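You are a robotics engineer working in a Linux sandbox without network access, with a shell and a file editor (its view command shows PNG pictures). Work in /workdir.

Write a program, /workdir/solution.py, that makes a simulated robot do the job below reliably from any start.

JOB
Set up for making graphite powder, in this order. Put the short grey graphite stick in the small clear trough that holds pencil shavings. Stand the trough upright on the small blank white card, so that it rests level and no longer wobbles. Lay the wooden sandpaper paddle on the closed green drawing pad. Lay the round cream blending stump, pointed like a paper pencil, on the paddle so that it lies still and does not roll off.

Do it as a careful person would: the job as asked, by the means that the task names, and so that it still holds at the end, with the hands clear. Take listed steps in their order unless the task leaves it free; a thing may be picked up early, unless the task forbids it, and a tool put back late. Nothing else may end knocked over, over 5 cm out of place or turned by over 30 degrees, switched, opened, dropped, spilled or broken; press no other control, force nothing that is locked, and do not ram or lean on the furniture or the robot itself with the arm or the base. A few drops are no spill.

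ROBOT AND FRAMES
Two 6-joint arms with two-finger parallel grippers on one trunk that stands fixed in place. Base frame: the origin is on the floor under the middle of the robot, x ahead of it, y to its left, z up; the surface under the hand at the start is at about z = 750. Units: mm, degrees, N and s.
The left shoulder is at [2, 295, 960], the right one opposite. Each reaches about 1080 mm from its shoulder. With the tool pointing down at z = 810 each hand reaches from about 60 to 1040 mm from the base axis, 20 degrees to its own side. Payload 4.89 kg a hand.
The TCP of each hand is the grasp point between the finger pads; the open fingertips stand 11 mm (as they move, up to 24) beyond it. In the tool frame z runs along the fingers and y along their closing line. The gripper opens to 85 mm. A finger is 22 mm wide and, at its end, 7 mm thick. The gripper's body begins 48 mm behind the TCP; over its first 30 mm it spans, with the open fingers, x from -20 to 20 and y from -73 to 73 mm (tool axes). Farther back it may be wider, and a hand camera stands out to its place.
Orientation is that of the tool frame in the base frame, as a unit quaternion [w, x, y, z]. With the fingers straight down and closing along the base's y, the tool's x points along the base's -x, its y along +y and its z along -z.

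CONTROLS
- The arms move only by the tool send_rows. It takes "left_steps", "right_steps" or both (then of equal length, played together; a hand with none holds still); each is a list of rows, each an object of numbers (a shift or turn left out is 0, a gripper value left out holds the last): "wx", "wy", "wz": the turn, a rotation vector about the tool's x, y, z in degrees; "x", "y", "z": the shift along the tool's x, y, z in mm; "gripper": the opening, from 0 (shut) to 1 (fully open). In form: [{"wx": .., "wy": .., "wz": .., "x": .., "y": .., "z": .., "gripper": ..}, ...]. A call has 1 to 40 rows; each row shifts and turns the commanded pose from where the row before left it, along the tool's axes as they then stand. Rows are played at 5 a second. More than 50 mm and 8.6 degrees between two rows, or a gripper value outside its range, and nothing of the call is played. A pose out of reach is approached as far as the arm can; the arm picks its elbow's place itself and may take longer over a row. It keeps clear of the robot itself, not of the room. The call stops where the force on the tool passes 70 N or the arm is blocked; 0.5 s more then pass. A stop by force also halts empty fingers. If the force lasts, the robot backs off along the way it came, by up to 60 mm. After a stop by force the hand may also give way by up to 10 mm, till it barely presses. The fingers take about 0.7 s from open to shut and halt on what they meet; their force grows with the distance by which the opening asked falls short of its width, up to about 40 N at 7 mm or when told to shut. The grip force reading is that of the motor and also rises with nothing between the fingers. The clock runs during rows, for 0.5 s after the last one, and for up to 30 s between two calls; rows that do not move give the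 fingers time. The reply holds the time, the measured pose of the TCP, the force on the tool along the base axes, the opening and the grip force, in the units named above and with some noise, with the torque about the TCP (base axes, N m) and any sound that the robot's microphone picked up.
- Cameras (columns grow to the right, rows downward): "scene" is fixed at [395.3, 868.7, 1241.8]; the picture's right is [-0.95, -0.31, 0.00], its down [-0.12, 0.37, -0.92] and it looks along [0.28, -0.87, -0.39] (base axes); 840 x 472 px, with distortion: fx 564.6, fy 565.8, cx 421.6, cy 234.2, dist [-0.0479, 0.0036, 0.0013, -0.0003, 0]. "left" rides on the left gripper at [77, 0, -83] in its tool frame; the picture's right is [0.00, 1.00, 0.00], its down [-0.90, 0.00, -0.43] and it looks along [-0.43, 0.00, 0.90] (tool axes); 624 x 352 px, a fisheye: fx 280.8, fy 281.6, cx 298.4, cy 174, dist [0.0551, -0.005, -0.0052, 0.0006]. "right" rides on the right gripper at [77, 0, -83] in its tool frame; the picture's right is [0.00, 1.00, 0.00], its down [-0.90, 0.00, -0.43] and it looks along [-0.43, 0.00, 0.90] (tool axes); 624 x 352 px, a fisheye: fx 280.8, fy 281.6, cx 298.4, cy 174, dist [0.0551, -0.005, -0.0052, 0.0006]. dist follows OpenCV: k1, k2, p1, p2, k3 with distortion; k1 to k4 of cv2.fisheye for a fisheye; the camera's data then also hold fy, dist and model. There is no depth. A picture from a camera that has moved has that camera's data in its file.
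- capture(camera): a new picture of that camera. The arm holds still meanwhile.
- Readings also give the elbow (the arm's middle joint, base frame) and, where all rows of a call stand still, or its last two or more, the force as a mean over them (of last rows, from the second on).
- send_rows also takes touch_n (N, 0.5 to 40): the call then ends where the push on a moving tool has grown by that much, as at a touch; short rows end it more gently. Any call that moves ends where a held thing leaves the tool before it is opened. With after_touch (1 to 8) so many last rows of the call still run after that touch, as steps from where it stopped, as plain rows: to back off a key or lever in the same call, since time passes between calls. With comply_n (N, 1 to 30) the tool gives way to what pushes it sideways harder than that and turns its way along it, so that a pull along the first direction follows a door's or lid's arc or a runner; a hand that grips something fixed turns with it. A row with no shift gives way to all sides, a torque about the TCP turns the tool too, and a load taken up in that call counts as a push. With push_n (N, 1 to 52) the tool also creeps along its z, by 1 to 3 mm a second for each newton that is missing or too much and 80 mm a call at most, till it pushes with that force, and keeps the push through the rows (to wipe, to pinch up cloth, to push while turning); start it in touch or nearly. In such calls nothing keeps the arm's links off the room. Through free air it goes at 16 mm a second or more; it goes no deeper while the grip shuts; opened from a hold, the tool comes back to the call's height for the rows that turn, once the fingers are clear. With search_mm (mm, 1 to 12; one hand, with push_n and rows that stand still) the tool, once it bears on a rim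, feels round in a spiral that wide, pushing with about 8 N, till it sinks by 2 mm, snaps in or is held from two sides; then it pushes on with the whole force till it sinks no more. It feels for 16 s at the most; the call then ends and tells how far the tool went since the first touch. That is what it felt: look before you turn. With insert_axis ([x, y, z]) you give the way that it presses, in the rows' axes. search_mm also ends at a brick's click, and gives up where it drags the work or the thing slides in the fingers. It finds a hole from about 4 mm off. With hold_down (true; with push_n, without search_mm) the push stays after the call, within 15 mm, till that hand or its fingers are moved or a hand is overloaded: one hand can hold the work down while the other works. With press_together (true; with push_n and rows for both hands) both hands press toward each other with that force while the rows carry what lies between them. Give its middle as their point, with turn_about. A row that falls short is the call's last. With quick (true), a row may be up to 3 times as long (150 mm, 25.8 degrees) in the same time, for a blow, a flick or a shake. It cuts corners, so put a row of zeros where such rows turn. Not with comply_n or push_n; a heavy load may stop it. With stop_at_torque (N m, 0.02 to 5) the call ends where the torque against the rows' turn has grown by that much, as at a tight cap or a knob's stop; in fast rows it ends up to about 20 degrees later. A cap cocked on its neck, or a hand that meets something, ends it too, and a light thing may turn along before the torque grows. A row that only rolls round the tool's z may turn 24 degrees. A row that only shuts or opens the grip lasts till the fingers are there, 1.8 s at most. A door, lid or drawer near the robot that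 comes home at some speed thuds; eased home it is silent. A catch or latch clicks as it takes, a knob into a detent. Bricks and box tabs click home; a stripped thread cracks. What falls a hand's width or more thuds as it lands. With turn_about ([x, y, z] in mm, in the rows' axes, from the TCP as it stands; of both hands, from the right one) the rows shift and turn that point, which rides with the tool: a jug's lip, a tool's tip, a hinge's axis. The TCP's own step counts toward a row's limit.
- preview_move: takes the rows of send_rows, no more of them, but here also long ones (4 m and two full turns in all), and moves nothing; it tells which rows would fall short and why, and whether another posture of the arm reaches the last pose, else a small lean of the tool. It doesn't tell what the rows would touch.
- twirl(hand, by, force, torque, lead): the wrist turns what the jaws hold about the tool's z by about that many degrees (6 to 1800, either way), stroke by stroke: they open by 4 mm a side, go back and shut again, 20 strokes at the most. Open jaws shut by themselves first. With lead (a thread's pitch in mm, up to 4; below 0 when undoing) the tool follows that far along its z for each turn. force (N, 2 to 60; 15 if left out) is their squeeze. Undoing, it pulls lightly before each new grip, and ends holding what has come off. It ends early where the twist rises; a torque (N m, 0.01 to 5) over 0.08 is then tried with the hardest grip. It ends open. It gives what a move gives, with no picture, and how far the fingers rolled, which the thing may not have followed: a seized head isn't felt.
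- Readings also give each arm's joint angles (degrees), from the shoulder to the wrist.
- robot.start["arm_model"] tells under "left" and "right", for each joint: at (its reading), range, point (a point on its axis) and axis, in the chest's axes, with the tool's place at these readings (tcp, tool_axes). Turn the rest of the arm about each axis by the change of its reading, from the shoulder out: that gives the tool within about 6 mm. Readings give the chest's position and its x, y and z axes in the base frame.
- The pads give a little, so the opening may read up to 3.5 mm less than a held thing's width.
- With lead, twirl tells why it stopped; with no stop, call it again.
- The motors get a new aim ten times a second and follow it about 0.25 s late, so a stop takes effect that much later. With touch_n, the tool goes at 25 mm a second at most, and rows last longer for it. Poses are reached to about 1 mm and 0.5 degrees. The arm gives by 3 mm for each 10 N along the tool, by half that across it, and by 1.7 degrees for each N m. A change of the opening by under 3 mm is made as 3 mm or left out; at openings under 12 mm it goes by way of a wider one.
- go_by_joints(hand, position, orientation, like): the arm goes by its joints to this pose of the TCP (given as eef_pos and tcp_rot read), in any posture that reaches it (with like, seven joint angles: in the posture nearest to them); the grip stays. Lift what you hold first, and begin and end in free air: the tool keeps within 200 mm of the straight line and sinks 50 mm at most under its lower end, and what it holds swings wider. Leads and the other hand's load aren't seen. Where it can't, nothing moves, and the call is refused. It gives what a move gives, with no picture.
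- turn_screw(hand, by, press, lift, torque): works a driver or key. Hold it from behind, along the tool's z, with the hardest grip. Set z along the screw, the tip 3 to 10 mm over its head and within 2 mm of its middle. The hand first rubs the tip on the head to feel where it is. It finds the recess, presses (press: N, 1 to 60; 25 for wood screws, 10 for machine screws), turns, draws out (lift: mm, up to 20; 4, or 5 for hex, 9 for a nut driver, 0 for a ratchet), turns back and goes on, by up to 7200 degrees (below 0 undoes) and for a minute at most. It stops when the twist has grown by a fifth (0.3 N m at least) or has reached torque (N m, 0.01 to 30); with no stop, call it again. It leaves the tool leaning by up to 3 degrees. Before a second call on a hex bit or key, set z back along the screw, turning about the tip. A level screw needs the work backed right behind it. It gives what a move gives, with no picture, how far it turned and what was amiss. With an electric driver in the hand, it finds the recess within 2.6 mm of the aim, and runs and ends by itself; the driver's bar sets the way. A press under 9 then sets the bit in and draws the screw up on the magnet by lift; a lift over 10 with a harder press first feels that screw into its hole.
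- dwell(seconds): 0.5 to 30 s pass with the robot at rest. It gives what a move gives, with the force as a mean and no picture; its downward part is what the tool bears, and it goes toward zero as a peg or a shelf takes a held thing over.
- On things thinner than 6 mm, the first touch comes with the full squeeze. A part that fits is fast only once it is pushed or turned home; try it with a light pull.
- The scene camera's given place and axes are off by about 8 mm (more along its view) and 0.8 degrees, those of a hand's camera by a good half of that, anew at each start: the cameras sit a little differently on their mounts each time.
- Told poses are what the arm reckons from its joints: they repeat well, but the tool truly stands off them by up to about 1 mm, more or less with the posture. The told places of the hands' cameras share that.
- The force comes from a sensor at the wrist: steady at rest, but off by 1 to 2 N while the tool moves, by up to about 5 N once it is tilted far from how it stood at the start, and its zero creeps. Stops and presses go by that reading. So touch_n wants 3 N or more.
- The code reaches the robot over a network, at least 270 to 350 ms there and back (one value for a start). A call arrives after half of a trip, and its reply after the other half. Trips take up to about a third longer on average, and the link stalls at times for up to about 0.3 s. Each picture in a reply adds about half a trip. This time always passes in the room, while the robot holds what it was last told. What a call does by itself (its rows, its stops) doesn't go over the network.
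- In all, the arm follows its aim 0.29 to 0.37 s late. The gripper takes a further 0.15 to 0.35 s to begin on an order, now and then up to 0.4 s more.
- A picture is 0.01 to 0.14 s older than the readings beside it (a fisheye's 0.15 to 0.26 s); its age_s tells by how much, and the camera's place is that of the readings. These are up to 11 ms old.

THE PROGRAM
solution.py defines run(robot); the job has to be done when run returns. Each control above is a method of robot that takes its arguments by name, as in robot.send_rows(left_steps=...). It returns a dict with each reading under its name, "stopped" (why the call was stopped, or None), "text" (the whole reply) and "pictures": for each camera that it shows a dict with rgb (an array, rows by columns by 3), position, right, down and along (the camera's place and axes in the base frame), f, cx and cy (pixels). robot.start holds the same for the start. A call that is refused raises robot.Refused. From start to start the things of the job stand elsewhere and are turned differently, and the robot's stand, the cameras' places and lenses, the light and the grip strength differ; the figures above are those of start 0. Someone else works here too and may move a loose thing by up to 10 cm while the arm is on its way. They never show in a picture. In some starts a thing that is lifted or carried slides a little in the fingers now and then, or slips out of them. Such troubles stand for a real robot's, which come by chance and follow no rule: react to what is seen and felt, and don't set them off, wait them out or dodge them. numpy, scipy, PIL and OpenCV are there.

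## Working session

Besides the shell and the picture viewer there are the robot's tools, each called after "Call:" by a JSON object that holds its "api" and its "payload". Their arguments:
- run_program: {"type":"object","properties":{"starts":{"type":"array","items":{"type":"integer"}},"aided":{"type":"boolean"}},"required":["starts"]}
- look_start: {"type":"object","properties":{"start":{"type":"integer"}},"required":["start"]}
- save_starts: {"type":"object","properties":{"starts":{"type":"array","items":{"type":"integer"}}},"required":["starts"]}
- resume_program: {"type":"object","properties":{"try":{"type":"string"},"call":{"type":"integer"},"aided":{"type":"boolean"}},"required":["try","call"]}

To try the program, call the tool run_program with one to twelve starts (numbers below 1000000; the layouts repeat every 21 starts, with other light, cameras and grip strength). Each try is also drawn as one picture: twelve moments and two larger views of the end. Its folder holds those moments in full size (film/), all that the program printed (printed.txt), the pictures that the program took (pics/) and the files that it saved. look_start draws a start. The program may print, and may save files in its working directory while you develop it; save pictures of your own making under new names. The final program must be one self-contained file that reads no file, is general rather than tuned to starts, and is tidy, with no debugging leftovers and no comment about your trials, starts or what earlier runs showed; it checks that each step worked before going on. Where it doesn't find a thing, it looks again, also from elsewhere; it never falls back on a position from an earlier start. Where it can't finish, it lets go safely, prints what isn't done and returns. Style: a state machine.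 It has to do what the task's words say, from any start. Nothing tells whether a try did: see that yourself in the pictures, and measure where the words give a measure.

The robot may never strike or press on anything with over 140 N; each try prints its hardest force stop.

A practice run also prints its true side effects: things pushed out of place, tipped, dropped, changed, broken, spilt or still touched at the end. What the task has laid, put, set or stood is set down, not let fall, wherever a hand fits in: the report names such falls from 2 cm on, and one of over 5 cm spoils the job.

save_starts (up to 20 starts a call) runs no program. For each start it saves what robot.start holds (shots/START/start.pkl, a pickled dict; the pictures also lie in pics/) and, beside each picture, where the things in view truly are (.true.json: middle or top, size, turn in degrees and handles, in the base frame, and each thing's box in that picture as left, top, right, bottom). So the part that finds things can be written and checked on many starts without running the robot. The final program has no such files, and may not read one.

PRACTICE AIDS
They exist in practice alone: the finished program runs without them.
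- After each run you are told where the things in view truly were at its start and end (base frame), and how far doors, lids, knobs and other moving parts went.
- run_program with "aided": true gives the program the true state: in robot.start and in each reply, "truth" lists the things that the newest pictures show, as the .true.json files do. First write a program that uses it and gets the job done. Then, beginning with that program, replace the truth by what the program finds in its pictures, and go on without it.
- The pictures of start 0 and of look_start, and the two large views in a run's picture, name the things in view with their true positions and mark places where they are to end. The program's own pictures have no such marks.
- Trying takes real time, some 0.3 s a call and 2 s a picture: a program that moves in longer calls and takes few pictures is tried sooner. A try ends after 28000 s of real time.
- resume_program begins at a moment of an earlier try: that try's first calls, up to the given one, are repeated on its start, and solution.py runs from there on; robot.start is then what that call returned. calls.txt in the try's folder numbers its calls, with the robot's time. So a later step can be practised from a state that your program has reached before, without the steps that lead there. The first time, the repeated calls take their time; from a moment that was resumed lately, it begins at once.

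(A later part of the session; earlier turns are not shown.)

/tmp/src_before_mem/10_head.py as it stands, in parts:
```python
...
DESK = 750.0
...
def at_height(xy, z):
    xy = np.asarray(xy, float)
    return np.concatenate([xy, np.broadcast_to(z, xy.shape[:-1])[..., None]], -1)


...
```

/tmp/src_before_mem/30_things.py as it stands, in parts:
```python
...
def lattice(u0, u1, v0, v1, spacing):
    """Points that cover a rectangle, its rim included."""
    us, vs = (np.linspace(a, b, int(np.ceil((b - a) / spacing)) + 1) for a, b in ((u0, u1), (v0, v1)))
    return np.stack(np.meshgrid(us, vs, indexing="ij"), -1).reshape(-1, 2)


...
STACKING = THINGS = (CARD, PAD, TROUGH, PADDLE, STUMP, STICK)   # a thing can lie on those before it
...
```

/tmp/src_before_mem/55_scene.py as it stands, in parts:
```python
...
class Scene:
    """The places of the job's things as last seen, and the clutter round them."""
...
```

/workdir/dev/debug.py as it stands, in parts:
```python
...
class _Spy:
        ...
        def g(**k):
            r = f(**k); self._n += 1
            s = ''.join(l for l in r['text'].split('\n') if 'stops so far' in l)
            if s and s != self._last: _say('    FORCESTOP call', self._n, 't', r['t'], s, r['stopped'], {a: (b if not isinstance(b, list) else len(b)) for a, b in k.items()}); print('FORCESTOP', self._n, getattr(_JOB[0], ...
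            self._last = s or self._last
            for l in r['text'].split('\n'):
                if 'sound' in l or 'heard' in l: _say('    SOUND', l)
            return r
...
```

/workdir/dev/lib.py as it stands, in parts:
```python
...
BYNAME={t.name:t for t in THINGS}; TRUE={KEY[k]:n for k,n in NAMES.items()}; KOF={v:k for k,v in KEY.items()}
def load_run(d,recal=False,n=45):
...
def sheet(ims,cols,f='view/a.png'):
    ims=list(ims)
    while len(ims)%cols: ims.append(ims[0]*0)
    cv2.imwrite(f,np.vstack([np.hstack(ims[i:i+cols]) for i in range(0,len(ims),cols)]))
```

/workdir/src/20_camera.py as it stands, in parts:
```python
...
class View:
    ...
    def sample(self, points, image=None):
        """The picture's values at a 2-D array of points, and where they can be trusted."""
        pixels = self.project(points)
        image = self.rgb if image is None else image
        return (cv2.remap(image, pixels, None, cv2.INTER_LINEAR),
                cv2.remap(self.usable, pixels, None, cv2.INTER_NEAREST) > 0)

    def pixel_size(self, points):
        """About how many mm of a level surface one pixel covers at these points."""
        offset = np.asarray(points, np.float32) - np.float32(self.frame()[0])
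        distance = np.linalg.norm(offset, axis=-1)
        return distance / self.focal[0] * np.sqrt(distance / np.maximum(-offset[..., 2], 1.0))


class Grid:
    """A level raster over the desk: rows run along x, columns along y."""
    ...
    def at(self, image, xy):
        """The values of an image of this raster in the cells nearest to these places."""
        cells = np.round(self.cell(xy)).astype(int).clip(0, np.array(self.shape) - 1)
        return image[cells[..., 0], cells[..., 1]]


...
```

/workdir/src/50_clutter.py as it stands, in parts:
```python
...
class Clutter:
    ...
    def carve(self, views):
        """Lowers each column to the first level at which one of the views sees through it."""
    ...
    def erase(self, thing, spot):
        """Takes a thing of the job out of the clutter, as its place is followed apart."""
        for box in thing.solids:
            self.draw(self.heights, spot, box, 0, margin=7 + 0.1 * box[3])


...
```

Call:
{"api": "run_program", "payload": {"starts": [41,42,43,44,45,46,47,48], "aided": true}}

```text
start 41: the program ran to its end; ended at 310 s after 118 calls; force stops 0; side effects: none; picture: runs/029_start41/film.png
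truly, at the start (base frame, mm): graphite stick middle [641.0, -435.0, 753.0], turned 11.0 degrees; shavings tray middle [721.0, -260.0, 769.0], turned 28.0 degrees; small mount board middle [659.0, -19.0, 751.0], turned 164.0 degrees; sandpaper lead pointer middle [944.0, -312.0, 754.0], turned 2.0 degrees; drawing pad middle [619.0, 350.0, 755.0], turned -95.0 degrees; blending stump middle [900.0, 372.0, 755.0], turned 46.0 degrees
truly, at the end (base frame, mm): graphite stick middle [655.0, -20.0, 760.0], turned 0.0 degrees; shavings tray middle [664.0, -22.0, 771.0], turned 58.0 degrees; small mount board middle [659.0, -19.0, 751.0], turned 164.0 degrees; sandpaper lead pointer middle [610.0, 335.0, 764.0], turned 16.0 degrees; drawing pad middle [619.0, 350.0, 755.0], turned -95.0 degrees; blending stump middle [643.0, 344.0, 774.0], turned 16.0 degrees; sharpener crank middle [725.0, -677.0, 830.0], turned to 90.0 degrees (shut 0.0, open 360.0)
truly, parts that move: left desk drawer slides from 0 (shut) to 330 (open) mm: 0 at the start, 0 to 0 on the way, 0 at the end; sharpener crank turns from 0 (shut) to 360 (open) degrees: 90 at the start, 90 to 90 on the way, 90 at the end; eraser button slides from 0 (shut) to 2 (open) mm: -0 at the start, -0 to -0 on the way, -0 at the end; eraser nib turns from 0 (shut) to 360 (open) degrees: -0 at the start, -0 to -0 on the way, -0 at the end; right desk drawer slides from 0 (shut) to 330 (open) mm: 0 at the start, 0 to 0 on the way, 0 at the end; lamp switch turns from -9 (shut) to 9 (open) degrees: 9 at the start, 9 to 9 on the way, 9 at the end
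Done: stick in the trough, trough on the card, paddle on the pad, stump on the paddle.
states 41 {} pics 32

start 42: the program ran to its end; ended at 219 s after 92 calls; force stops 0; side effects: none; picture: runs/029_start42/film.png
truly, at the start (base frame, mm): graphite stick middle [629.0, -515.0, 753.0], turned 119.0 degrees; shavings tray middle [493.0, -411.0, 769.0], turned -23.0 degrees; small mount board middle [546.0, -117.0, 751.0], turned -19.0 degrees; sandpaper lead pointer middle [988.0, -219.0, 754.0], turned 52.0 degrees; drawing pad middle [597.0, 159.0, 755.0], turned -75.0 degrees; blending stump middle [920.0, 376.0, 755.0], turned 57.0 degrees; block eraser middle [800.0, -75.0, 756.0], turned 10.0 degrees; drawing pencil middle [848.0, 54.0, 753.0], turned -1.0 degrees; drawing pencil middle [853.0, 46.0, 753.0], turned -1.0 degrees; drawing pencil middle [855.0, 39.0, 753.0], turned -1.0 degrees; sharpener crank middle [675.0, -626.0, 830.0], turned to 90.0 degrees (shut 0.0, open 360.0); drawing pencil middle [857.0, 170.0, 754.0], turned 71.0 degrees; battery eraser middle [834.0, -144.0, 759.0], turned -6.0 degrees; sketch sheet middle [875.0, 208.0, 750.0], its own corners [[726.0, 313.0, 750.0], [727.0, 103.0, 750.0], [1024.0, 103.0, 750.0], [1023.0, 313.0, 750.0]], 100% lying open; eraser button middle [854.0, -146.0, 769.0], slid to -0.0 (shut 0.0, open 2.0); blue artificial flower bunch middle [947.0, 58.0, 784.0], turned -90.0 degrees
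truly, at the end (base frame, mm): graphite stick middle [544.0, -114.0, 760.0], turned 179.0 degrees; shavings tray middle [551.0, -120.0, 771.0], turned 56.0 degrees; small mount board middle [546.0, -117.0, 751.0], turned -19.0 degrees; sandpaper lead pointer middle [988.0, -219.0, 754.0], turned 52.0 degrees; drawing pad middle [597.0, 159.0, 755.0], turned -75.0 degrees; blending stump middle [920.0, 376.0, 755.0], turned 57.0 degrees; eraser nib middle [895.0, -151.0, 759.0], turned to -0.0 degrees (shut 0.0, open 360.0); eraser button middle [854.0, -146.0, 769.0], slid to -0.0 (shut 0.0, open 2.0); battery eraser middle [834.0, -144.0, 759.0], turned -6.0 degrees; drawing pencil middle [1100.0, -242.0, 845.0], turned -90.0 degrees; drawing pencil middle [1100.0, -186.0, 839.0], turned -90.0 degrees; drawing pencil middle [1100.0, -270.0, 836.0], turned -90.0 degrees; drawing pencil middle [1100.0, -158.0, 836.0], turned -90.0 degrees; kneaded eraser middle [915.0, -70.0, 756.0]; pencil block middle [1100.0, -200.0, 775.0], turned -90.0 degrees; drawing pencil middle [1100.0, -130.0, 845.0], turned -90.0 degrees
truly, parts that move: sharpener crank turns from 0 (shut) to 360 (open) degrees: 90 at the start, 90 to 90 on the way, 90 at the end; eraser button slides from 0 (shut) to 2 (open) mm: -0 at the start, -0 to -0 on the way, -0 at the end; lamp switch turns from -9 (shut) to 9 (open) degrees: 9 at the start, 9 to 9 on the way, 9 at the end; left desk drawer slides from 0 (shut) to 330 (open) mm: 0 at the start, 0 to 0 on the way, 0 at the end; right desk drawer slides from 0 (shut) to 330 (open) mm: 0 at the start, 0 to 0 on the way, 0 at the end; eraser nib turns from 0 (shut) to 360 (open) degrees: -0 at the start, -0 to -0 on the way, -0 at the end; spray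 button slides from 0 (shut) to 6 (open) mm: -0 at the start, -0 to -0 on the way, -0 at the end
Stopped: too many attempts to plan.
Not done: the sandpaper paddle is not seen on the drawing pad.
Not done: the blending stump is not seen on the sandpaper paddle.
states 48 {'plan': 16, 'approach': 15, 'inspect': 1} pics 26

start 43: the program ran to its end; ended at 454 s after 185 calls; force stops 0; side effects: none; picture: runs/029_start43/film.png
truly, at the start (base frame, mm): graphite stick middle [651.0, -456.0, 753.0], turned -109.0 degrees; shavings tray middle [531.0, -334.0, 769.0], turned 60.0 degrees; small mount board middle [592.0, -129.0, 751.0], turned 28.0 degrees; sandpaper lead pointer middle [970.0, -260.0, 754.0], turned -85.0 degrees; drawing pad middle [530.0, 376.0, 755.0], turned 148.0 degrees; blending stump middle [866.0, 532.0, 755.0], turned -161.0 degrees; battery eraser middle [783.0, -194.0, 759.0], turned -6.0 degrees; drawing pencil middle [807.0, 120.0, 754.0], turned 71.0 degrees; eraser button middle [804.0, -197.0, 769.0], slid to -0.0 (shut 0.0, open 2.0); sharpener crank middle [625.0, -677.0, 830.0], turned to 90.0 degrees (shut 0.0, open 360.0); drawing pencil middle [798.0, 4.0, 753.0], turned -1.0 degrees; block eraser middle [750.0, -125.0, 756.0], turned 10.0 degrees; drawing pencil middle [803.0, -4.0, 753.0], turned -1.0 degrees
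truly, at the end (base frame, mm): graphite stick middle [588.0, -128.0, 760.0], turned -121.0 degrees; shavings tray middle [597.0, -127.0, 771.0], turned 103.0 degrees; small mount board middle [592.0, -129.0, 751.0], turned 28.0 degrees; sandpaper lead pointer middle [970.0, -260.0, 754.0], turned -85.0 degrees; drawing pad middle [530.0, 376.0, 755.0], turned 148.0 degrees; blending stump middle [866.0, 532.0, 755.0], turned -161.0 degrees; drawing pencil middle [1050.0, -292.0, 845.0], turned -90.0 degrees; drawing pencil middle [1050.0, -236.0, 839.0], turned -90.0 degrees; drawing pencil middle [1050.0, -320.0, 836.0], turned -90.0 degrees; drawing pencil middle [1050.0, -208.0, 836.0], turned -90.0 degrees; drawing pencil middle [1050.0, -180.0, 845.0], turned -90.0 degrees; pencil block middle [1050.0, -250.0, 775.0], turned -90.0 degrees; eraser nib middle [845.0, -201.0, 759.0], turned to -0.0 degrees (shut 0.0, open 360.0); eraser button middle [804.0, -197.0, 769.0], slid to -0.0 (shut 0.0, open 2.0); kneaded eraser middle [865.0, -120.0, 756.0]; battery eraser middle [783.0, -194.0, 759.0], turned -6.0 degrees
truly, parts that move: eraser button slides from 0 (shut) to 2 (open) mm: -0 at the start, -0 to -0 on the way, -0 at the end; sharpener crank turns from 0 (shut) to 360 (open) degrees: 90 at the start, 90 to 90 on the way, 90 at the end; lamp arm turns from 0 (shut) to -70 (open) degrees: -0 at the start, -0 to -0 on the way, -0 at the end; lamp switch turns from -9 (shut) to 9 (open) degrees: 9 at the start, 9 to 9 on the way, 9 at the end; lamp head turns from 0 (shut) to 45 (open) degrees: -0 at the start, -0 to -0 on the way, -0 at the end; eraser nib turns from 0 (shut) to 360 (open) degrees: -0 at the start, -0 to -0 on the way, -0 at the end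; spray button slides from 0 (shut) to 6 (open) mm: -0 at the start, -0 to -0 on the way, -0 at the end
Stopped: too many attempts to plan.
Not done: the sandpaper paddle is not seen on the drawing pad.
Not done: the blending stump is not seen on the sandpaper paddle.
states 62 {'choose_step': 10, 'plan': 16, 'inspect': 7, 'draw_out': 7, 'search_near': 7} pics 57

start 44: the program ran to its end; ended at 293 s after 117 calls; force stops 0; side effects: none; picture: runs/029_start44/film.png
truly, at the start (base frame, mm): graphite stick middle [485.0, -297.0, 753.0], turned -159.0 degrees; shavings tray middle [485.0, -398.0, 769.0], turned -47.0 degrees; small mount board middle [583.0, 80.0, 751.0], turned -87.0 degrees; sandpaper lead pointer middle [720.0, -372.0, 754.0], turned 112.0 degrees; drawing pad middle [519.0, 313.0, 755.0], turned 158.0 degrees; blending stump middle [999.0, 329.0, 755.0], turned 44.0 degrees; sharpener crank middle [675.0, -677.0, 830.0], turned to 90.0 degrees (shut 0.0, open 360.0); shading study middle [880.0, -445.0, 751.0], turned -2.0 degrees; drawing pencil middle [857.0, 120.0, 754.0], turned 71.0 degrees
truly, at the end (base frame, mm): graphite stick middle [585.0, 87.0, 760.0], turned -161.0 degrees; shavings tray middle [582.0, 75.0, 771.0], turned -12.0 degrees; small mount board middle [583.0, 80.0, 751.0], turned -87.0 degrees; sandpaper lead pointer middle [519.0, 318.0, 764.0], turned 98.0 degrees; drawing pad middle [519.0, 313.0, 755.0], turned 158.0 degrees; blending stump middle [515.0, 350.0, 774.0], turned 98.0 degrees; sharpener crank middle [675.0, -677.0, 830.0], turned to 90.0 degrees (shut 0.0, open 360.0)
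truly, parts that move: sharpener crank turns from 0 (shut) to 360 (open) degrees: 90 at the start, 90 to 90 on the way, 90 at the end; left desk drawer slides from 0 (shut) to 330 (open) mm: 0 at the start, 0 to 0 on the way, 0 at the end; right desk drawer slides from 0 (shut) to 330 (open) mm: 0 at the start, 0 to 0 on the way, 0 at the end; lamp switch turns from -9 (shut) to 9 (open) degrees: 9 at the start, 9 to 9 on the way, 9 at the end; lamp arm turns from 0 (shut) to -70 (open) degrees: -0 at the start, -0 to -0 on the way, -0 at the end; lamp head turns from 0 (shut) to 45 (open) degrees: -0 at the start, -0 to -0 on the way, -0 at the end; eraser button slides from 0 (shut) to 2 (open) mm: -0 at the start, -0 to -0 on the way, -0 at the end; eraser nib turns from 0 (shut) to 360 (open) degrees: -0 at the start, -0 to -0 on the way, -0 at the end
Done: stick in the trough, trough on the card, paddle on the pad, stump on the paddle.
states 41 {} pics 32

start 45: the program ran to its end; ended at 873 s after 397 calls; force stops 0; side effects: sand block tipped; picture: runs/029_start45/film.png
truly, at the start (base frame, mm): graphite stick middle [697.0, -519.0, 753.0], turned -74.0 degrees; shavings tray middle [520.0, -409.0, 769.0], turned -114.0 degrees; small mount board middle [545.0, -30.0, 751.0], turned -158.0 degrees; sandpaper lead pointer middle [788.0, -302.0, 754.0], turned 25.0 degrees; drawing pad middle [556.0, 185.0, 755.0], turned -17.0 degrees; blending stump middle [900.0, 365.0, 755.0], turned -86.0 degrees; sharpener crank middle [675.0, -676.0, 830.0], turned to 90.0 degrees (shut 0.0, open 360.0); drawing pencil middle [857.0, 120.0, 754.0], turned 71.0 degrees; drawing pencil middle [848.0, 4.0, 753.0], turned -1.0 degrees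; drawing pencil middle [853.0, -4.0, 753.0], turned -1.0 degrees; sketch sheet middle [875.0, 158.0, 750.0], its own corners [[726.0, 263.0, 750.0], [727.0, 53.0, 750.0], [1024.0, 53.0, 750.0], [1023.0, 263.0, 750.0]], 100% lying open; drawing pencil middle [855.0, -11.0, 753.0], turned -1.0 degrees; block eraser middle [800.0, -125.0, 756.0], turned 10.0 degrees
truly, at the end (base frame, mm): graphite stick middle [550.0, -30.0, 760.0], turned -23.0 degrees; shavings tray middle [540.0, -30.0, 771.0], turned -83.0 degrees; small mount board middle [545.0, -30.0, 751.0], turned -158.0 degrees; sandpaper lead pointer middle [765.0, -154.0, 761.0], turned 5.0 degrees; drawing pad middle [556.0, 185.0, 755.0], turned -17.0 degrees; blending stump middle [900.0, 365.0, 755.0], turned -86.0 degrees; block eraser middle [800.0, -124.0, 756.0], turned 10.0 degrees; battery eraser middle [834.0, -194.0, 759.0], turned -6.0 degrees; eraser button middle [854.0, -196.0, 769.0], slid to -0.0 (shut 0.0, open 2.0); kneaded eraser middle [915.0, -120.0, 756.0]; drawing pencil middle [855.0, -11.0, 753.0], turned -1.0 degrees; drawing pencil middle [853.0, -4.0, 753.0], turned -1.0 degrees; drawing pencil middle [848.0, 4.0, 753.0], turned -1.0 degrees; blue artificial flower bunch middle [947.0, 8.0, 784.0], turned -90.0 degrees; yellow artificial flower bunch middle [944.0, 20.0, 782.0], turned -90.0 degrees; white artificial flower bunch middle [958.0, 1.0, 782.0], turned -90.0 degrees
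truly, parts that move: sharpener crank turns from 0 (shut) to 360 (open) degrees: 90 at the start, 90 to 90 on the way, 90 at the end; lamp switch turns from -9 (shut) to 9 (open) degrees: 9 at the start, 9 to 9 on the way, 9 at the end; lamp arm turns from 0 (shut) to -70 (open) degrees: -0 at the start, -0 to -0 on the way, -0 at the end; left desk drawer slides from 0 (shut) to 330 (open) mm: 0 at the start, 0 to 0 on the way, 0 at the end; right desk drawer slides from 0 (shut) to 330 (open) mm: 0 at the start, 0 to 0 on the way, 0 at the end; lamp head turns from 0 (shut) to 45 (open) degrees: -0 at the start, -0 to -0 on the way, -0 at the end; eraser button slides from 0 (shut) to 2 (open) mm: -0 at the start, -0 to -0 on the way, -0 at the end; eraser nib turns from 0 (shut) to 360 (open) degrees: -0 at the start, -0 to -0 on the way, -0 at the end
Stopped: too many attempts to plan.
Not done: the sandpaper paddle is not seen on the drawing pad.
Not done: the blending stump is not seen on the sandpaper paddle.
states 81 {'choose_step': 9, 'plan': 18, 'inspect': 1, 'approach': 13, 'grasp': 13, 'lift': 5, 'recover': 2, 'search_near': 2, 'search_desk': 4} pics 151

start 46: the program ran to its end; ended at 373 s after 139 calls; force stops 0; side effects: none; picture: runs/029_start46/film.png
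truly, at the start (base frame, mm): graphite stick middle [351.0, -207.0, 753.0], turned -111.0 degrees; shavings tray middle [276.0, -37.0, 769.0], turned 86.0 degrees; small mount board middle [440.0, -69.0, 751.0], turned 49.0 degrees; sandpaper lead pointer middle [800.0, -149.0, 754.0], turned 79.0 degrees; drawing pad middle [409.0, 136.0, 755.0], turned -80.0 degrees; blending stump middle [906.0, 256.0, 755.0], turned 97.0 degrees; sketch sheet middle [675.0, 208.0, 750.0], its own corners [[526.0, 312.0, 750.0], [527.0, 102.0, 750.0], [824.0, 103.0, 750.0], [823.0, 313.0, 750.0]], 100% lying open; drawing pencil middle [657.0, 170.0, 754.0], turned 71.0 degrees; drawing pencil middle [648.0, 54.0, 753.0], turned -1.0 degrees; yellow artificial flower bunch middle [744.0, 70.0, 782.0], turned -90.0 degrees; blue artificial flower bunch middle [747.0, 58.0, 784.0], turned -90.0 degrees; drawing pencil middle [653.0, 46.0, 753.0], turned -1.0 degrees; paper slip middle [722.0, 95.0, 750.0], its own corners [[750.0, 101.0, 750.0], [693.0, 100.0, 750.0], [693.0, 90.0, 750.0], [750.0, 90.0, 750.0]], 100% lying open; drawing pencil middle [655.0, 38.0, 753.0], turned -1.0 degrees; pink artificial flower bunch middle [771.0, 65.0, 784.0], turned -90.0 degrees; white artificial flower bunch middle [758.0, 51.0, 782.0], turned -90.0 degrees
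truly, at the end (base frame, mm): graphite stick middle [439.0, -72.0, 760.0], turned -114.0 degrees; shavings tray middle [448.0, -66.0, 771.0], turned 124.0 degrees; small mount board middle [440.0, -69.0, 751.0], turned 49.0 degrees; sandpaper lead pointer middle [403.0, 136.0, 764.0], turned 40.0 degrees; drawing pad middle [409.0, 136.0, 755.0], turned -80.0 degrees; blending stump middle [428.0, 159.0, 774.0], turned 40.0 degrees; sharpener crank middle [475.0, -627.0, 830.0], turned to 90.0 degrees (shut 0.0, open 360.0); sponge middle [500.0, 900.0, 766.0]; blending brush middle [680.0, 500.0, 754.0], turned 0.0 degrees; ruler middle [670.0, 760.0, 751.0], turned -2.0 degrees
truly, parts that move: lamp arm turns from 0 (shut) to -70 (open) degrees: -0 at the start, -0 to -0 on the way, -0 at the end; lamp switch turns from -9 (shut) to 9 (open) degrees: 9 at the start, 9 to 9 on the way, 9 at the end; lamp head turns from 0 (shut) to 45 (open) degrees: -0 at the start, -0 to -0 on the way, -0 at the end; eraser button slides from 0 (shut) to 2 (open) mm: -0 at the start, -0 to -0 on the way, -0 at the end; right desk drawer slides from 0 (shut) to 330 (open) mm: 0 at the start, 0 to 0 on the way, 0 at the end; eraser nib turns from 0 (shut) to 360 (open) degrees: -0 at the start, -0 to -0 on the way, -0 at the end; sharpener crank turns from 0 (shut) to 360 (open) degrees: 90 at the start, 90 to 90 on the way, 90 at the end; spray button slides from 0 (shut) to 6 (open) mm: -0 at the start, -0 to -0 on the way, -0 at the end
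Done: stick in the trough, trough on the card, paddle on the pad, stump on the paddle.
states 44 {'plan': 5, 'inspect': 1, 'search_near': 1} pics 38

start 47: the program ran to its end; ended at 289 s after 119 calls; force stops 0; side effects: none; picture: runs/029_start47/film.png
truly, at the start (base frame, mm): graphite stick middle [608.0, -322.0, 753.0], turned 136.0 degrees; shavings tray middle [419.0, -196.0, 769.0], turned -15.0 degrees; small mount board middle [490.0, -40.0, 751.0], turned 28.0 degrees; sandpaper lead pointer middle [679.0, -413.0, 754.0], turned -80.0 degrees; drawing pad middle [543.0, 235.0, 755.0], turned -66.0 degrees; blending stump middle [723.0, 508.0, 755.0], turned -19.0 degrees; sharpener crank middle [625.0, -677.0, 830.0], turned to 90.0 degrees (shut 0.0, open 360.0); shading study middle [830.0, -445.0, 751.0], turned -2.0 degrees; eraser button middle [804.0, -197.0, 769.0], slid to -0.0 (shut 0.0, open 2.0); battery eraser middle [783.0, -194.0, 759.0], turned -6.0 degrees; spray button middle [1050.0, -450.0, 887.0], slid to -0.0 (shut 0.0, open 6.0); drawing pencil middle [807.0, 120.0, 754.0], turned 71.0 degrees; drawing pencil middle [798.0, 4.0, 753.0], turned -1.0 degrees; drawing pencil middle [803.0, -4.0, 753.0], turned -1.0 degrees; eraser nib middle [845.0, -201.0, 759.0], turned to -0.0 degrees (shut 0.0, open 360.0); drawing pencil middle [805.0, -12.0, 753.0], turned -1.0 degrees
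truly, at the end (base frame, mm): graphite stick middle [494.0, -38.0, 760.0], turned -167.0 degrees; shavings tray middle [486.0, -43.0, 771.0], turned -47.0 degrees; small mount board middle [490.0, -40.0, 751.0], turned 28.0 degrees; sandpaper lead pointer middle [537.0, 233.0, 764.0], turned -126.0 degrees; drawing pad middle [543.0, 235.0, 755.0], turned -66.0 degrees; blending stump middle [520.0, 207.0, 774.0], turned 55.0 degrees; sharpener crank middle [625.0, -677.0, 830.0], turned to 90.0 degrees (shut 0.0, open 360.0); sponge middle [650.0, 850.0, 766.0]
truly, parts that move: sharpener crank turns from 0 (shut) to 360 (open) degrees: 90 at the start, 90 to 90 on the way, 90 at the end; eraser button slides from 0 (shut) to 2 (open) mm: -0 at the start, -0 to -0 on the way, -0 at the end; spray button slides from 0 (shut) to 6 (open) mm: -0 at the start, -0 to -0 on the way, -0 at the end; eraser nib turns from 0 (shut) to 360 (open) degrees: -0 at the start, -0 to -0 on the way, -0 at the end; lamp arm turns from 0 (shut) to -70 (open) degrees: -0 at the start, -0 to -0 on the way, -0 at the end; lamp switch turns from -9 (shut) to 9 (open) degrees: 9 at the start, 9 to 9 on the way, 9 at the end; lamp head turns from 0 (shut) to 45 (open) degrees: -0 at the start, -0 to -0 on the way, -0 at the end
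Done: stick in the trough, trough on the card, paddle on the pad, stump on the paddle.
states 41 {} pics 32

start 48: the program ran to its end; ended at 333 s after 138 calls; force stops 0; side effects: none; picture: runs/029_start48/film.png
truly, at the start (base frame, mm): graphite stick middle [496.0, -302.0, 753.0], turned -90.0 degrees; shavings tray middle [427.0, -122.0, 769.0], turned 91.0 degrees; small mount board middle [592.0, 60.0, 751.0], turned -59.0 degrees; sandpaper lead pointer middle [685.0, -232.0, 754.0], turned 84.0 degrees; drawing pad middle [465.0, 317.0, 755.0], turned 161.0 degrees; blending stump middle [696.0, 378.0, 755.0], turned -15.0 degrees; block eraser middle [750.0, -75.0, 756.0], turned 10.0 degrees; battery eraser middle [784.0, -144.0, 759.0], turned -6.0 degrees; right desk drawer middle [600.0, -170.0, 654.0], slid to 0.0 (shut 0.0, open 330.0); drawing pencil middle [807.0, 170.0, 754.0], turned 71.0 degrees; sketch sheet middle [825.0, 208.0, 750.0], its own corners [[676.0, 312.0, 750.0], [677.0, 102.0, 750.0], [974.0, 103.0, 750.0], [973.0, 313.0, 750.0]], 100% lying open; eraser button middle [804.0, -147.0, 769.0], slid to -0.0 (shut 0.0, open 2.0); drawing pencil middle [798.0, 54.0, 753.0], turned -1.0 degrees; drawing pencil middle [803.0, 46.0, 753.0], turned -1.0 degrees; drawing pencil middle [805.0, 38.0, 753.0], turned -1.0 degrees; paper slip middle [872.0, 95.0, 750.0], its own corners [[900.0, 101.0, 750.0], [843.0, 100.0, 750.0], [843.0, 90.0, 750.0], [900.0, 90.0, 750.0]], 100% lying open
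truly, at the end (base frame, mm): graphite stick middle [587.0, 64.0, 760.0], turned -76.0 degrees; shavings tray middle [595.0, 56.0, 771.0], turned 46.0 degrees; small mount board middle [592.0, 60.0, 751.0], turned -59.0 degrees; sandpaper lead pointer middle [470.0, 322.0, 764.0], turned 42.0 degrees; drawing pad middle [465.0, 317.0, 755.0], turned 161.0 degrees; blending stump middle [492.0, 343.0, 774.0], turned 42.0 degrees; sharpener crank middle [625.0, -627.0, 830.0], turned to 90.0 degrees (shut 0.0, open 360.0)
truly, parts that move: right desk drawer slides from 0 (shut) to 330 (open) mm: 0 at the start, 0 to 0 on the way, 0 at the end; eraser button slides from 0 (shut) to 2 (open) mm: -0 at the start, -0 to -0 on the way, -0 at the end; lamp switch turns from -9 (shut) to 9 (open) degrees: 9 at the start, 9 to 9 on the way, 9 at the end; left desk drawer slides from 0 (shut) to 330 (open) mm: 0 at the start, 0 to 0 on the way, 0 at the end; sharpener crank turns from 0 (shut) to 360 (open) degrees: 90 at the start, 90 to 90 on the way, 90 at the end; spray button slides from 0 (shut) to 6 (open) mm: -0 at the start, -0 to -0 on the way, -0 at the end; eraser nib turns from 0 (shut) to 360 (open) degrees: -0 at the start, -0 to -0 on the way, -0 at the end
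Done: stick in the trough, trough on the card, paddle on the pad, stump on the paddle.
states 54 {'choose_step': 6, 'plan': 5, 'approach': 5, 'grasp': 5, 'lift': 5, 'aim': 5, 'carry': 6, 'set_down': 6, 'put_back': 1, 'verify': 5, 'search_near': 1} pics 35
```

```bash
cd /workdir && sq(){ sed 's/  */ /g' | cut -c1-190; }; echo 42; sed -n '/^plan sandpaper/,$p' runs/029_start42/out.txt | head -16 | sq; echo 43;  sed -n '/^plan sandpaper/,$p' runs/029_start43/out.txt | head -42 | grep -v "^ *grip" | sq
```

```text
42
plan sandpaper paddle t 146.2 pic 22
 plan right u -36 open 42 cost 19.4 29.5 [ 964.2 -250.4 776.8 51. 8. 0. ] [563.3 130.1 786.8 45.2 8. 0. ] 
inspect sandpaper paddle t 146.2 pic 22
 move right ok [ 949.7 -228.5 860. 12.1 5. 0. ] top 860.0 err [ 0.5 -0.5 -0.2 -0.2 -0.3 0.2] 
 grip right 85.0 dt 1.2 at [ 950.2 -228.9 859.9] -> 85.0 0.2 err [ 0.5 -0.4 -0.1 -0.1 -0.3 0.2] F [-0.1, 0.1, 0.1] 
 move right ok [ 890.6 -231.2 860. 92.1 0. 0. ] top 860.0 err [-0.2 0.4 0.1 0.1 -0.2 -0.1] 
 grip right 85.0 dt 1.2 at [ 890.4 -230.8 859.9] -> 85.0 0.0 err [-0.2 0.4 -0.1 0.1 -0.2 -0.1] F [0.6, -0.1, 0.2] 
 move right ok [ 894.8 -250.4 860. -67.9 0. 0. ] top 860.0 err [-0.1 -0.1 -0.4 -0.2 -0.1 -0.2] 
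 grip right 85.0 dt 1.2 at [ 894.7 -250.5 859.5] -> 85.0 0.0 err [-0.1 -0.1 -0.5 -0.2 -0.1 -0.2] F [0.4, 0.6, -0.2] 
 move right ok [ 930.4 -227.6 860. 162.1 0. 0. ] top 860.0 err [ 0.7 -0.2 -0.5 0.1 0.1 0. ] 
 grip right 85.0 dt 1.2 at [ 931.1 -227.8 859.6] -> 85.0 0.1 err [ 0.7 -0.2 -0.4 0. 0.1 0. ] F [-0.3, 0.3, -0.2] 
 see sandpaper paddle 4 s0.76 m0.06 v1.00 [ 988.1 -219.6 51.6] err [-0.4 -0.5 -0.4]
plan sandpaper paddle t 181.2 pic 26
 plan right u 15 open 52 cost 7.2 18.2 [ 992.3 -214.4 777.3 51.6 24. 0. ] [595.4 162.4 787.3 45.2 24. 0. ] 
approach sandpaper paddle t 181.2 pic 26
 grip right 52.0 dt 3.9 at [ 931.1 -227.8 859.6] -> 51.9 0.2 err [ 0.7 -0.2 -0.4 0. 0.1 0. ] F [0.2, 0.4, -0.3] 
43
plan sandpaper paddle t 136.9 pic 22
inspect sandpaper paddle t 136.9 pic 22
 move right ok [ 932.7 -265.8 981.9 10. 5. 0. ] top 981.9 err [ 0.2 1.8 -1. 0.1 -0.4 -0.1] 
 move right ok [ 922.8 -257.5 975. 90. 0. 0. ] top 981.9 err [ 0.4 1.6 -1. 0.1 -0.5 0. ] 
 move right ok [ 926.2 -276.9 975. -70. 0. 0. ] top 975.0 err [ 1. 1.7 -0.8 -0.1 0.1 -0.5] 
 move right ok [ 913.4 -264.1 888. 160. 0. 0. ] top 975.0 err [-0.4 0.8 -0.1 -0. 0.1 0.5] 
 see sandpaper paddle 4 s0.89 m0.19 v1.00 [ 970.6 -259.6 275.2] err [-0.3 0.7 0.2]
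plan sandpaper paddle t 170.8 pic 26
draw_out sandpaper paddle t 170.8 pic 26
search_near sandpaper paddle t 175.9 pic 26
 move right ok [ 931.2 -266.5 882.4 10. 5. 0. ] top 941.3 err [ 0.4 1.4 -1.1 0.2 -0.2 -0.4] 
 see sandpaper paddle 1 s0.88 m0.18 v1.00 [ 971.3 -259.1 275.7] err [-0.7 1.4 0.7]
choose_step sandpaper paddle t 184.8 pic 27
plan sandpaper paddle t 184.8 pic 27
inspect sandpaper paddle t 184.8 pic 27
 move right ok [ 931.9 -266.1 882.4 10. 5. 0. ] top 882.4 err [-0.3 1. -1.2 0.1 -0.2 -0.4] 
 move right ok [ 922. -257.8 975. 90. 0. 0. ] top 975.0 err [ 0.7 1.6 -0.9 0. -0.4 0.1] 
 move right ok [ 925.5 -277.2 975. -70. 0. 0. ] top 975.0 err [ 0.6 1.4 -0.7 0.1 0.2 -0.5] 
 move right ok [ 912.7 -264.4 888. 160. 0. 0. ] top 975.0 err [ 0.3 1.1 -0.7 0.1 -0.2 0.4] 
 see sandpaper paddle 4 s0.89 m0.19 v1.00 [ 970.6 -259.2 275.4] err [-0.7 0.7 0.4]
plan sandpaper paddle t 215.3 pic 31
draw_out sandpaper paddle t 215.3 pic 31
search_near sandpaper paddle t 220.1 pic 31
 move right ok [ 931.2 -266.2 882.4 10. 5. 0. ] top 941.3 err [-0.1 1.4 -0.8 0.2 -0.3 -0.4] 
 see sandpaper paddle 1 s0.88 m0.18 v1.00 [ 971.3 -259.4 276. ] err [-0.4 1.4 1. ]
choose_step sandpaper paddle t 229.1 pic 32
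plan sandpaper paddle t 229.1 pic 32
inspect sandpaper paddle t 229.1 pic 32
 move right ok [ 931.9 -266.4 882.4 10. 5. 0. ] top 882.4 err [-0.5 0.6 -0.8 0.3 -0.3 -0.4] 
```

```bash
cd /workdir && cat dev/t_map.py; cat > dev/t_map2.py <<'E'
"""t_map2.py RUN:N ... x0 x1 y0 y1 : ortho picture and clutter heights after N pictures"""
import sys; sys.path.insert(0,'dev')
from lib import *
def state(d,n):
    views,m=load_run(d,False,n); sc=Scene(views[:16])
    first=views[16].log['spots']
    for th in STACKING:
        if th.name in first: sc.clutter.erase(th,first[th.name][0])
    for v in views[16:]:
        if v.tag!='aim': sc.clutter.carve([v])
    for k,(s,f) in views[-1].log['spots'].items(): sc.spots[BYNAME[k]]=s; sc.floors[BYNAME[k]]=f
    return views,sc
def ortho(views,g):
    tot=0; W=1e-9; p=at_height(g.xy,DESK)
    for v in views:
        rgb,seen=v.sample(p); w=(seen/v.pixel_size(p)**6)[...,None]; tot=tot+rgb*w; W=W+w
    return (tot/W)[...,::-1].clip(0,255).astype(np.uint8)
if __name__=='__main__':
    x0,x1,y0,y1=map(float,sys.argv[-4:]); ims=[]
    for a in sys.argv[1:-4]:
        d,n=a.split(':'); views,sc=state(d,int(n)); g=Grid(x0,x1,y0,y1,1.0)
        h=sc.clutter.grid.at(sc.clutter.heights,g.xy); c=cv2.applyColorMap((np.sqrt(h/190)*255).astype(np.uint8),cv2.COLORMAP_JET); c[h==0]=0
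        ims+=[ortho(views[:16],g)[::-1,::-1],c[::-1,::-1]]
    sheet(ims,2)
E
export OMP_NUM_THREADS=1; python dev/t_map2.py runs/029_start42:26 runs/029_start43:27 720 1180 -560 40
```

```text
import sys; sys.path.insert(0,'dev')
from lib import *
def scene_of(d,upto=None):
    views,m=load_run(d); sc=Scene(views[:16])
    for th in STACKING:
        s=tspot(views[15],th); sc.note(th,s); sc.clutter.erase(th,s)
    if upto: sc.clutter.carve([v for v in views[16:upto] if v.tag!='aim'])
    return sc,views
def paint(sc,h=None):
    h=sc.clutter.heights if h is None else h
    im=cv2.applyColorMap((np.sqrt(np.clip(h,0,190)/190)*255).astype(np.uint8),cv2.COLORMAP_JET); im[h==0]=60; im[sc.clutter.desk==0]=0
    for th,s in sc.spots.items():
        for b in th.solids:
            c=sc.clutter.grid.cell(to_desk(s,[(b[0],-b[2]),(b[1],-b[2]),(b[1],b[2]),(b[0],b[2])]))
            cv2.polylines(im,[c[:,::-1].round().astype(np.int32)],True,(255,255,255))
    return im[::-1,::-1].copy()
if __name__=='__main__':
    sheet([paint(scene_of(d)[0]) for d in sys.argv[1:]],2)
```

View /workdir/view/a.png

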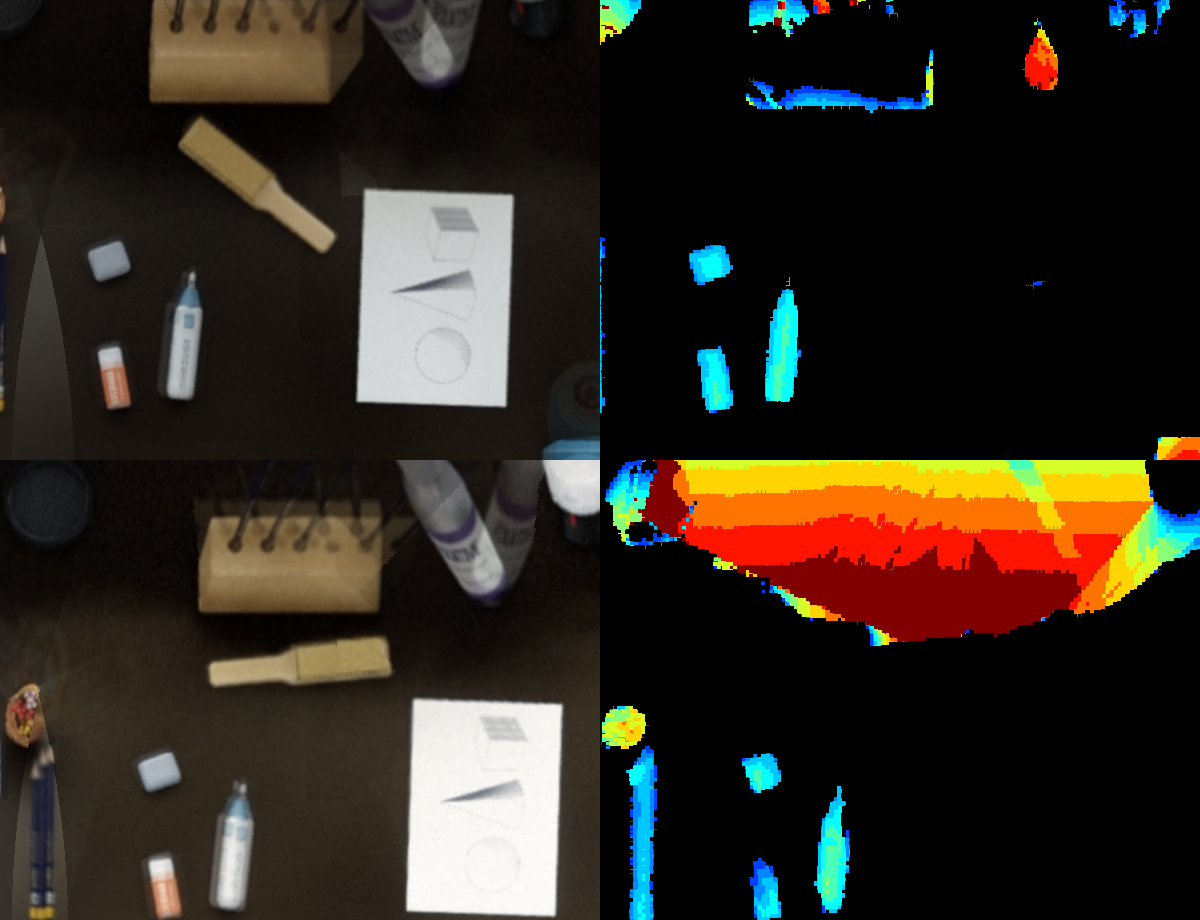

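```bash
cd /workdir && cat > dev/t_g.py <<'E'
"""t_g.py RUN:i ... : picture with ground masks"""
import sys; sys.path.insert(0,'dev')
from lib import *
ims=[]
for a in sys.argv[1:]:
    d,i=a.split(':'); views,m=load_run(d,False,int(i)+1); v=views[int(i)]
    im=(255*(v.rgb[...,::-1]/255).clip(0,1)**0.6).astype(np.uint8); o=im.copy(); desk,g=v.ground
    o[g>0]=(o[g>0]*0.5+np.array([120,0,0])).astype(np.uint8); o[desk>0]=(im[desk>0]*0.6+np.array([0,90,0])).astype(np.uint8); o[v.usable==0]//=4
    ims+=[im,o]
sheet(ims,2)
E
export OMP_NUM_THREADS=1; python dev/t_g.py runs/029_start42:23 runs/029_start43:26 runs/029_start43:9
```

```text
(no output)
```

View /workdir/view/a.png

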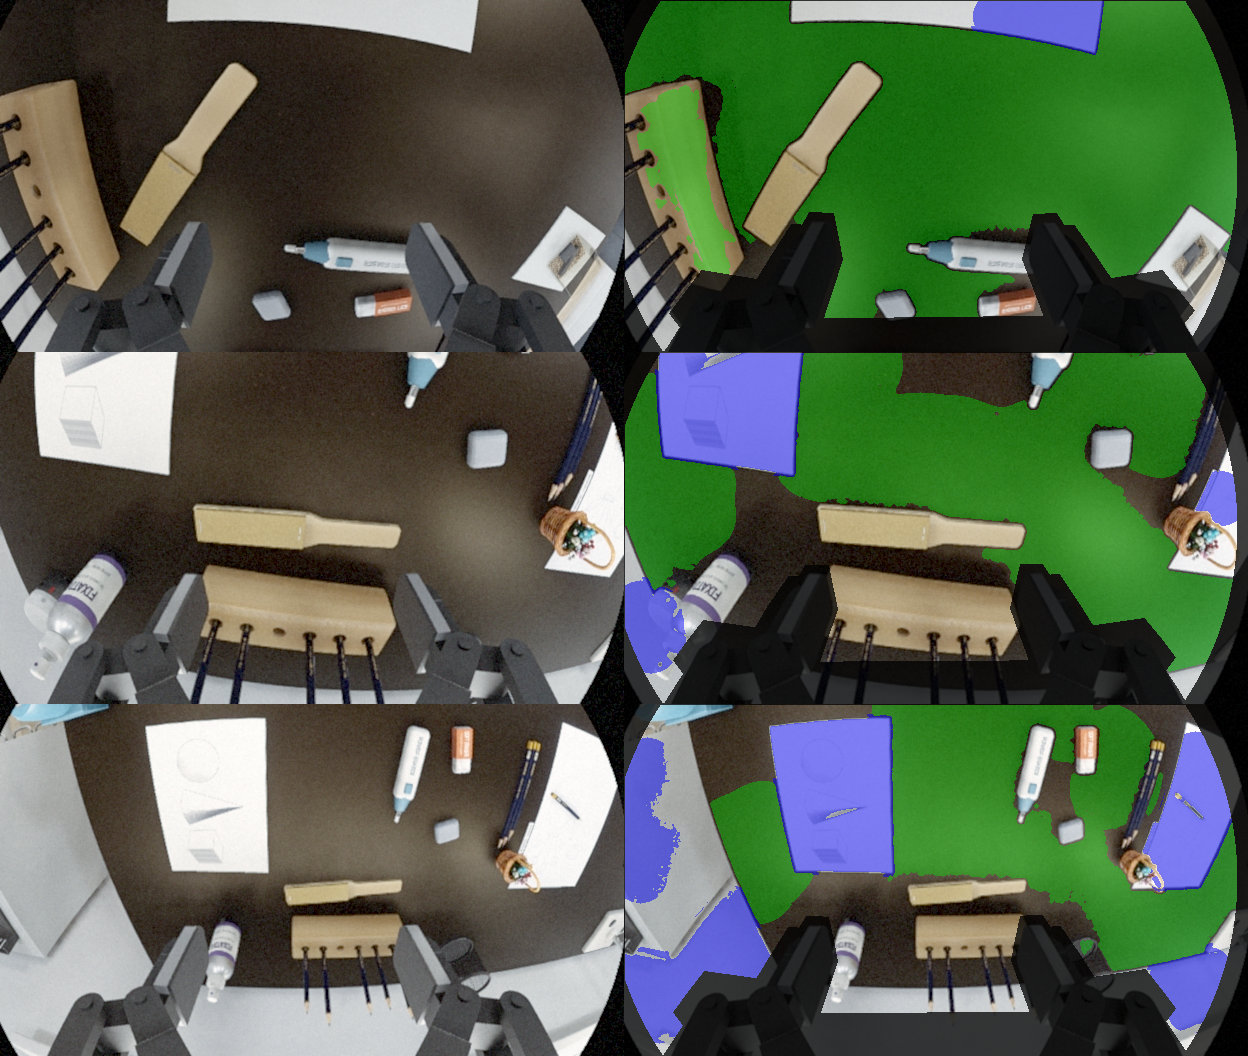

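```bash
cd /workdir && ls -d runs/0{12,13,15,19,28,29}_*/log.pkl | sed 's,/log.pkl,,' > dev/all.txt; wc -l dev/all.txt; cat > dev/t_gs.py <<'E'
import sys; sys.path.insert(0,'dev')
from lib import *
from multiprocessing import Pool
def one(d):
    views,m=load_run(d,False,30); T=views[-1].T; D=[];B=[];N=[]
    blk=T.get('pencil block'); c=np.array(blk['centre'][:2]); o=c-(1100,-200)
    for v in views:
        sm=cv2.GaussianBlur(v.rgb,(0,0),2); sh=np.sqrt(sm+10)
        # block faces
        p=at_height(lattice(-15,15,-70,70,6)+c,790)[None]; x,s=v.sample(p,sm); s&=v.pixel_size(p)<2.5; B.append(x[s])
        # bare desk: sample positions clear of all true things
        g=lattice(480,1040,-560,640,12)+o; ok=np.ones(len(g),bool)
        for t in list(v.T.values())+list(T.values()):
            if t['name'] in('sketch sheet','shading study','drawing pad','small mount board'): ok&=np.linalg.norm(g-t['centre'][:2],axis=1)>200
            elif t['centre'][2]>745: ok&=np.linalg.norm(g-t['centre'][:2],axis=1)>130
        p=at_height(g[ok],750)[None]; x,s=v.sample(p,sm); s&=v.pixel_size(p)<2; D.append(x[s])
        for sg in (1.2,2):
            shade=cv2.GaussianBlur(np.sqrt(v.rgb+10),(0,0),sg); sl=np.sqrt(sum(cv2.Sobel(shade,cv2.CV_32F,*q,scale=1/8)**2 for q in((1,0),(0,1))).sum(-1))
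            N.append(v.sample(p,sl)[0][s])
    D=np.concatenate(D);B=np.concatenate(B); n1=np.concatenate(N[::2]); n2=np.concatenate(N[1::2]); B=B[B[:,0]>50]; dark=D[:,0]<np.percentile(D[:,0],15)
    f=lambda x,q: ' '.join('%.0f'%y for y in np.percentile(x,q))
    w=lambda X: 100*(X[:,0]-X[:,2])/(X[:,0]+40)
    return '%-12s desk r %s r-b %s w %s | block r %s r-b %s w %s | dark slope %s / %s'%(d[5:],f(D[:,0],[1,50,99]),f(D[:,0]-D[:,2],[50,99]),f(w(D),[50,99]),f(B[:,0],[10,50]),f(B[:,0]-B[:,2],[10,50]),f(w(B),[10,50]),f(100*n1[dark],[50,90]),f(100*n2[dark],[50,90]))
if __name__=='__main__': print('\n'.join(Pool(2).map(one,sys.argv[1:],1)))
E
export OMP_NUM_THREADS=1; python dev/t_gs.py $(cat dev/all.txt | grep -v 019_start30)
```

```text
44 dev/all.txtmultiprocessing.pool.RemoteTraceback: 
"""
Traceback (most recent call last):
  File "/workdir/dev/t_gs.py", line 6, in one
    blk=T.get('pencil block'); c=np.array(blk['centre'][:2]); o=c-(1100,-200)
                                          ~~~^^^^^^^^^^
TypeError: 'NoneType' object is not subscriptable
"""

The above exception was the direct cause of the following exception:

Traceback (most recent call last):
  File "/workdir/dev/t_gs.py", line 24, in <module>
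    if __name__=='__main__': print('\n'.join(Pool(2).map(one,sys.argv[1:],1)))
                                             ~~~~~~~~~~~^^^^^^^^^^^^^^^^^^^^
TypeError: 'NoneType' object is not subscriptable
```

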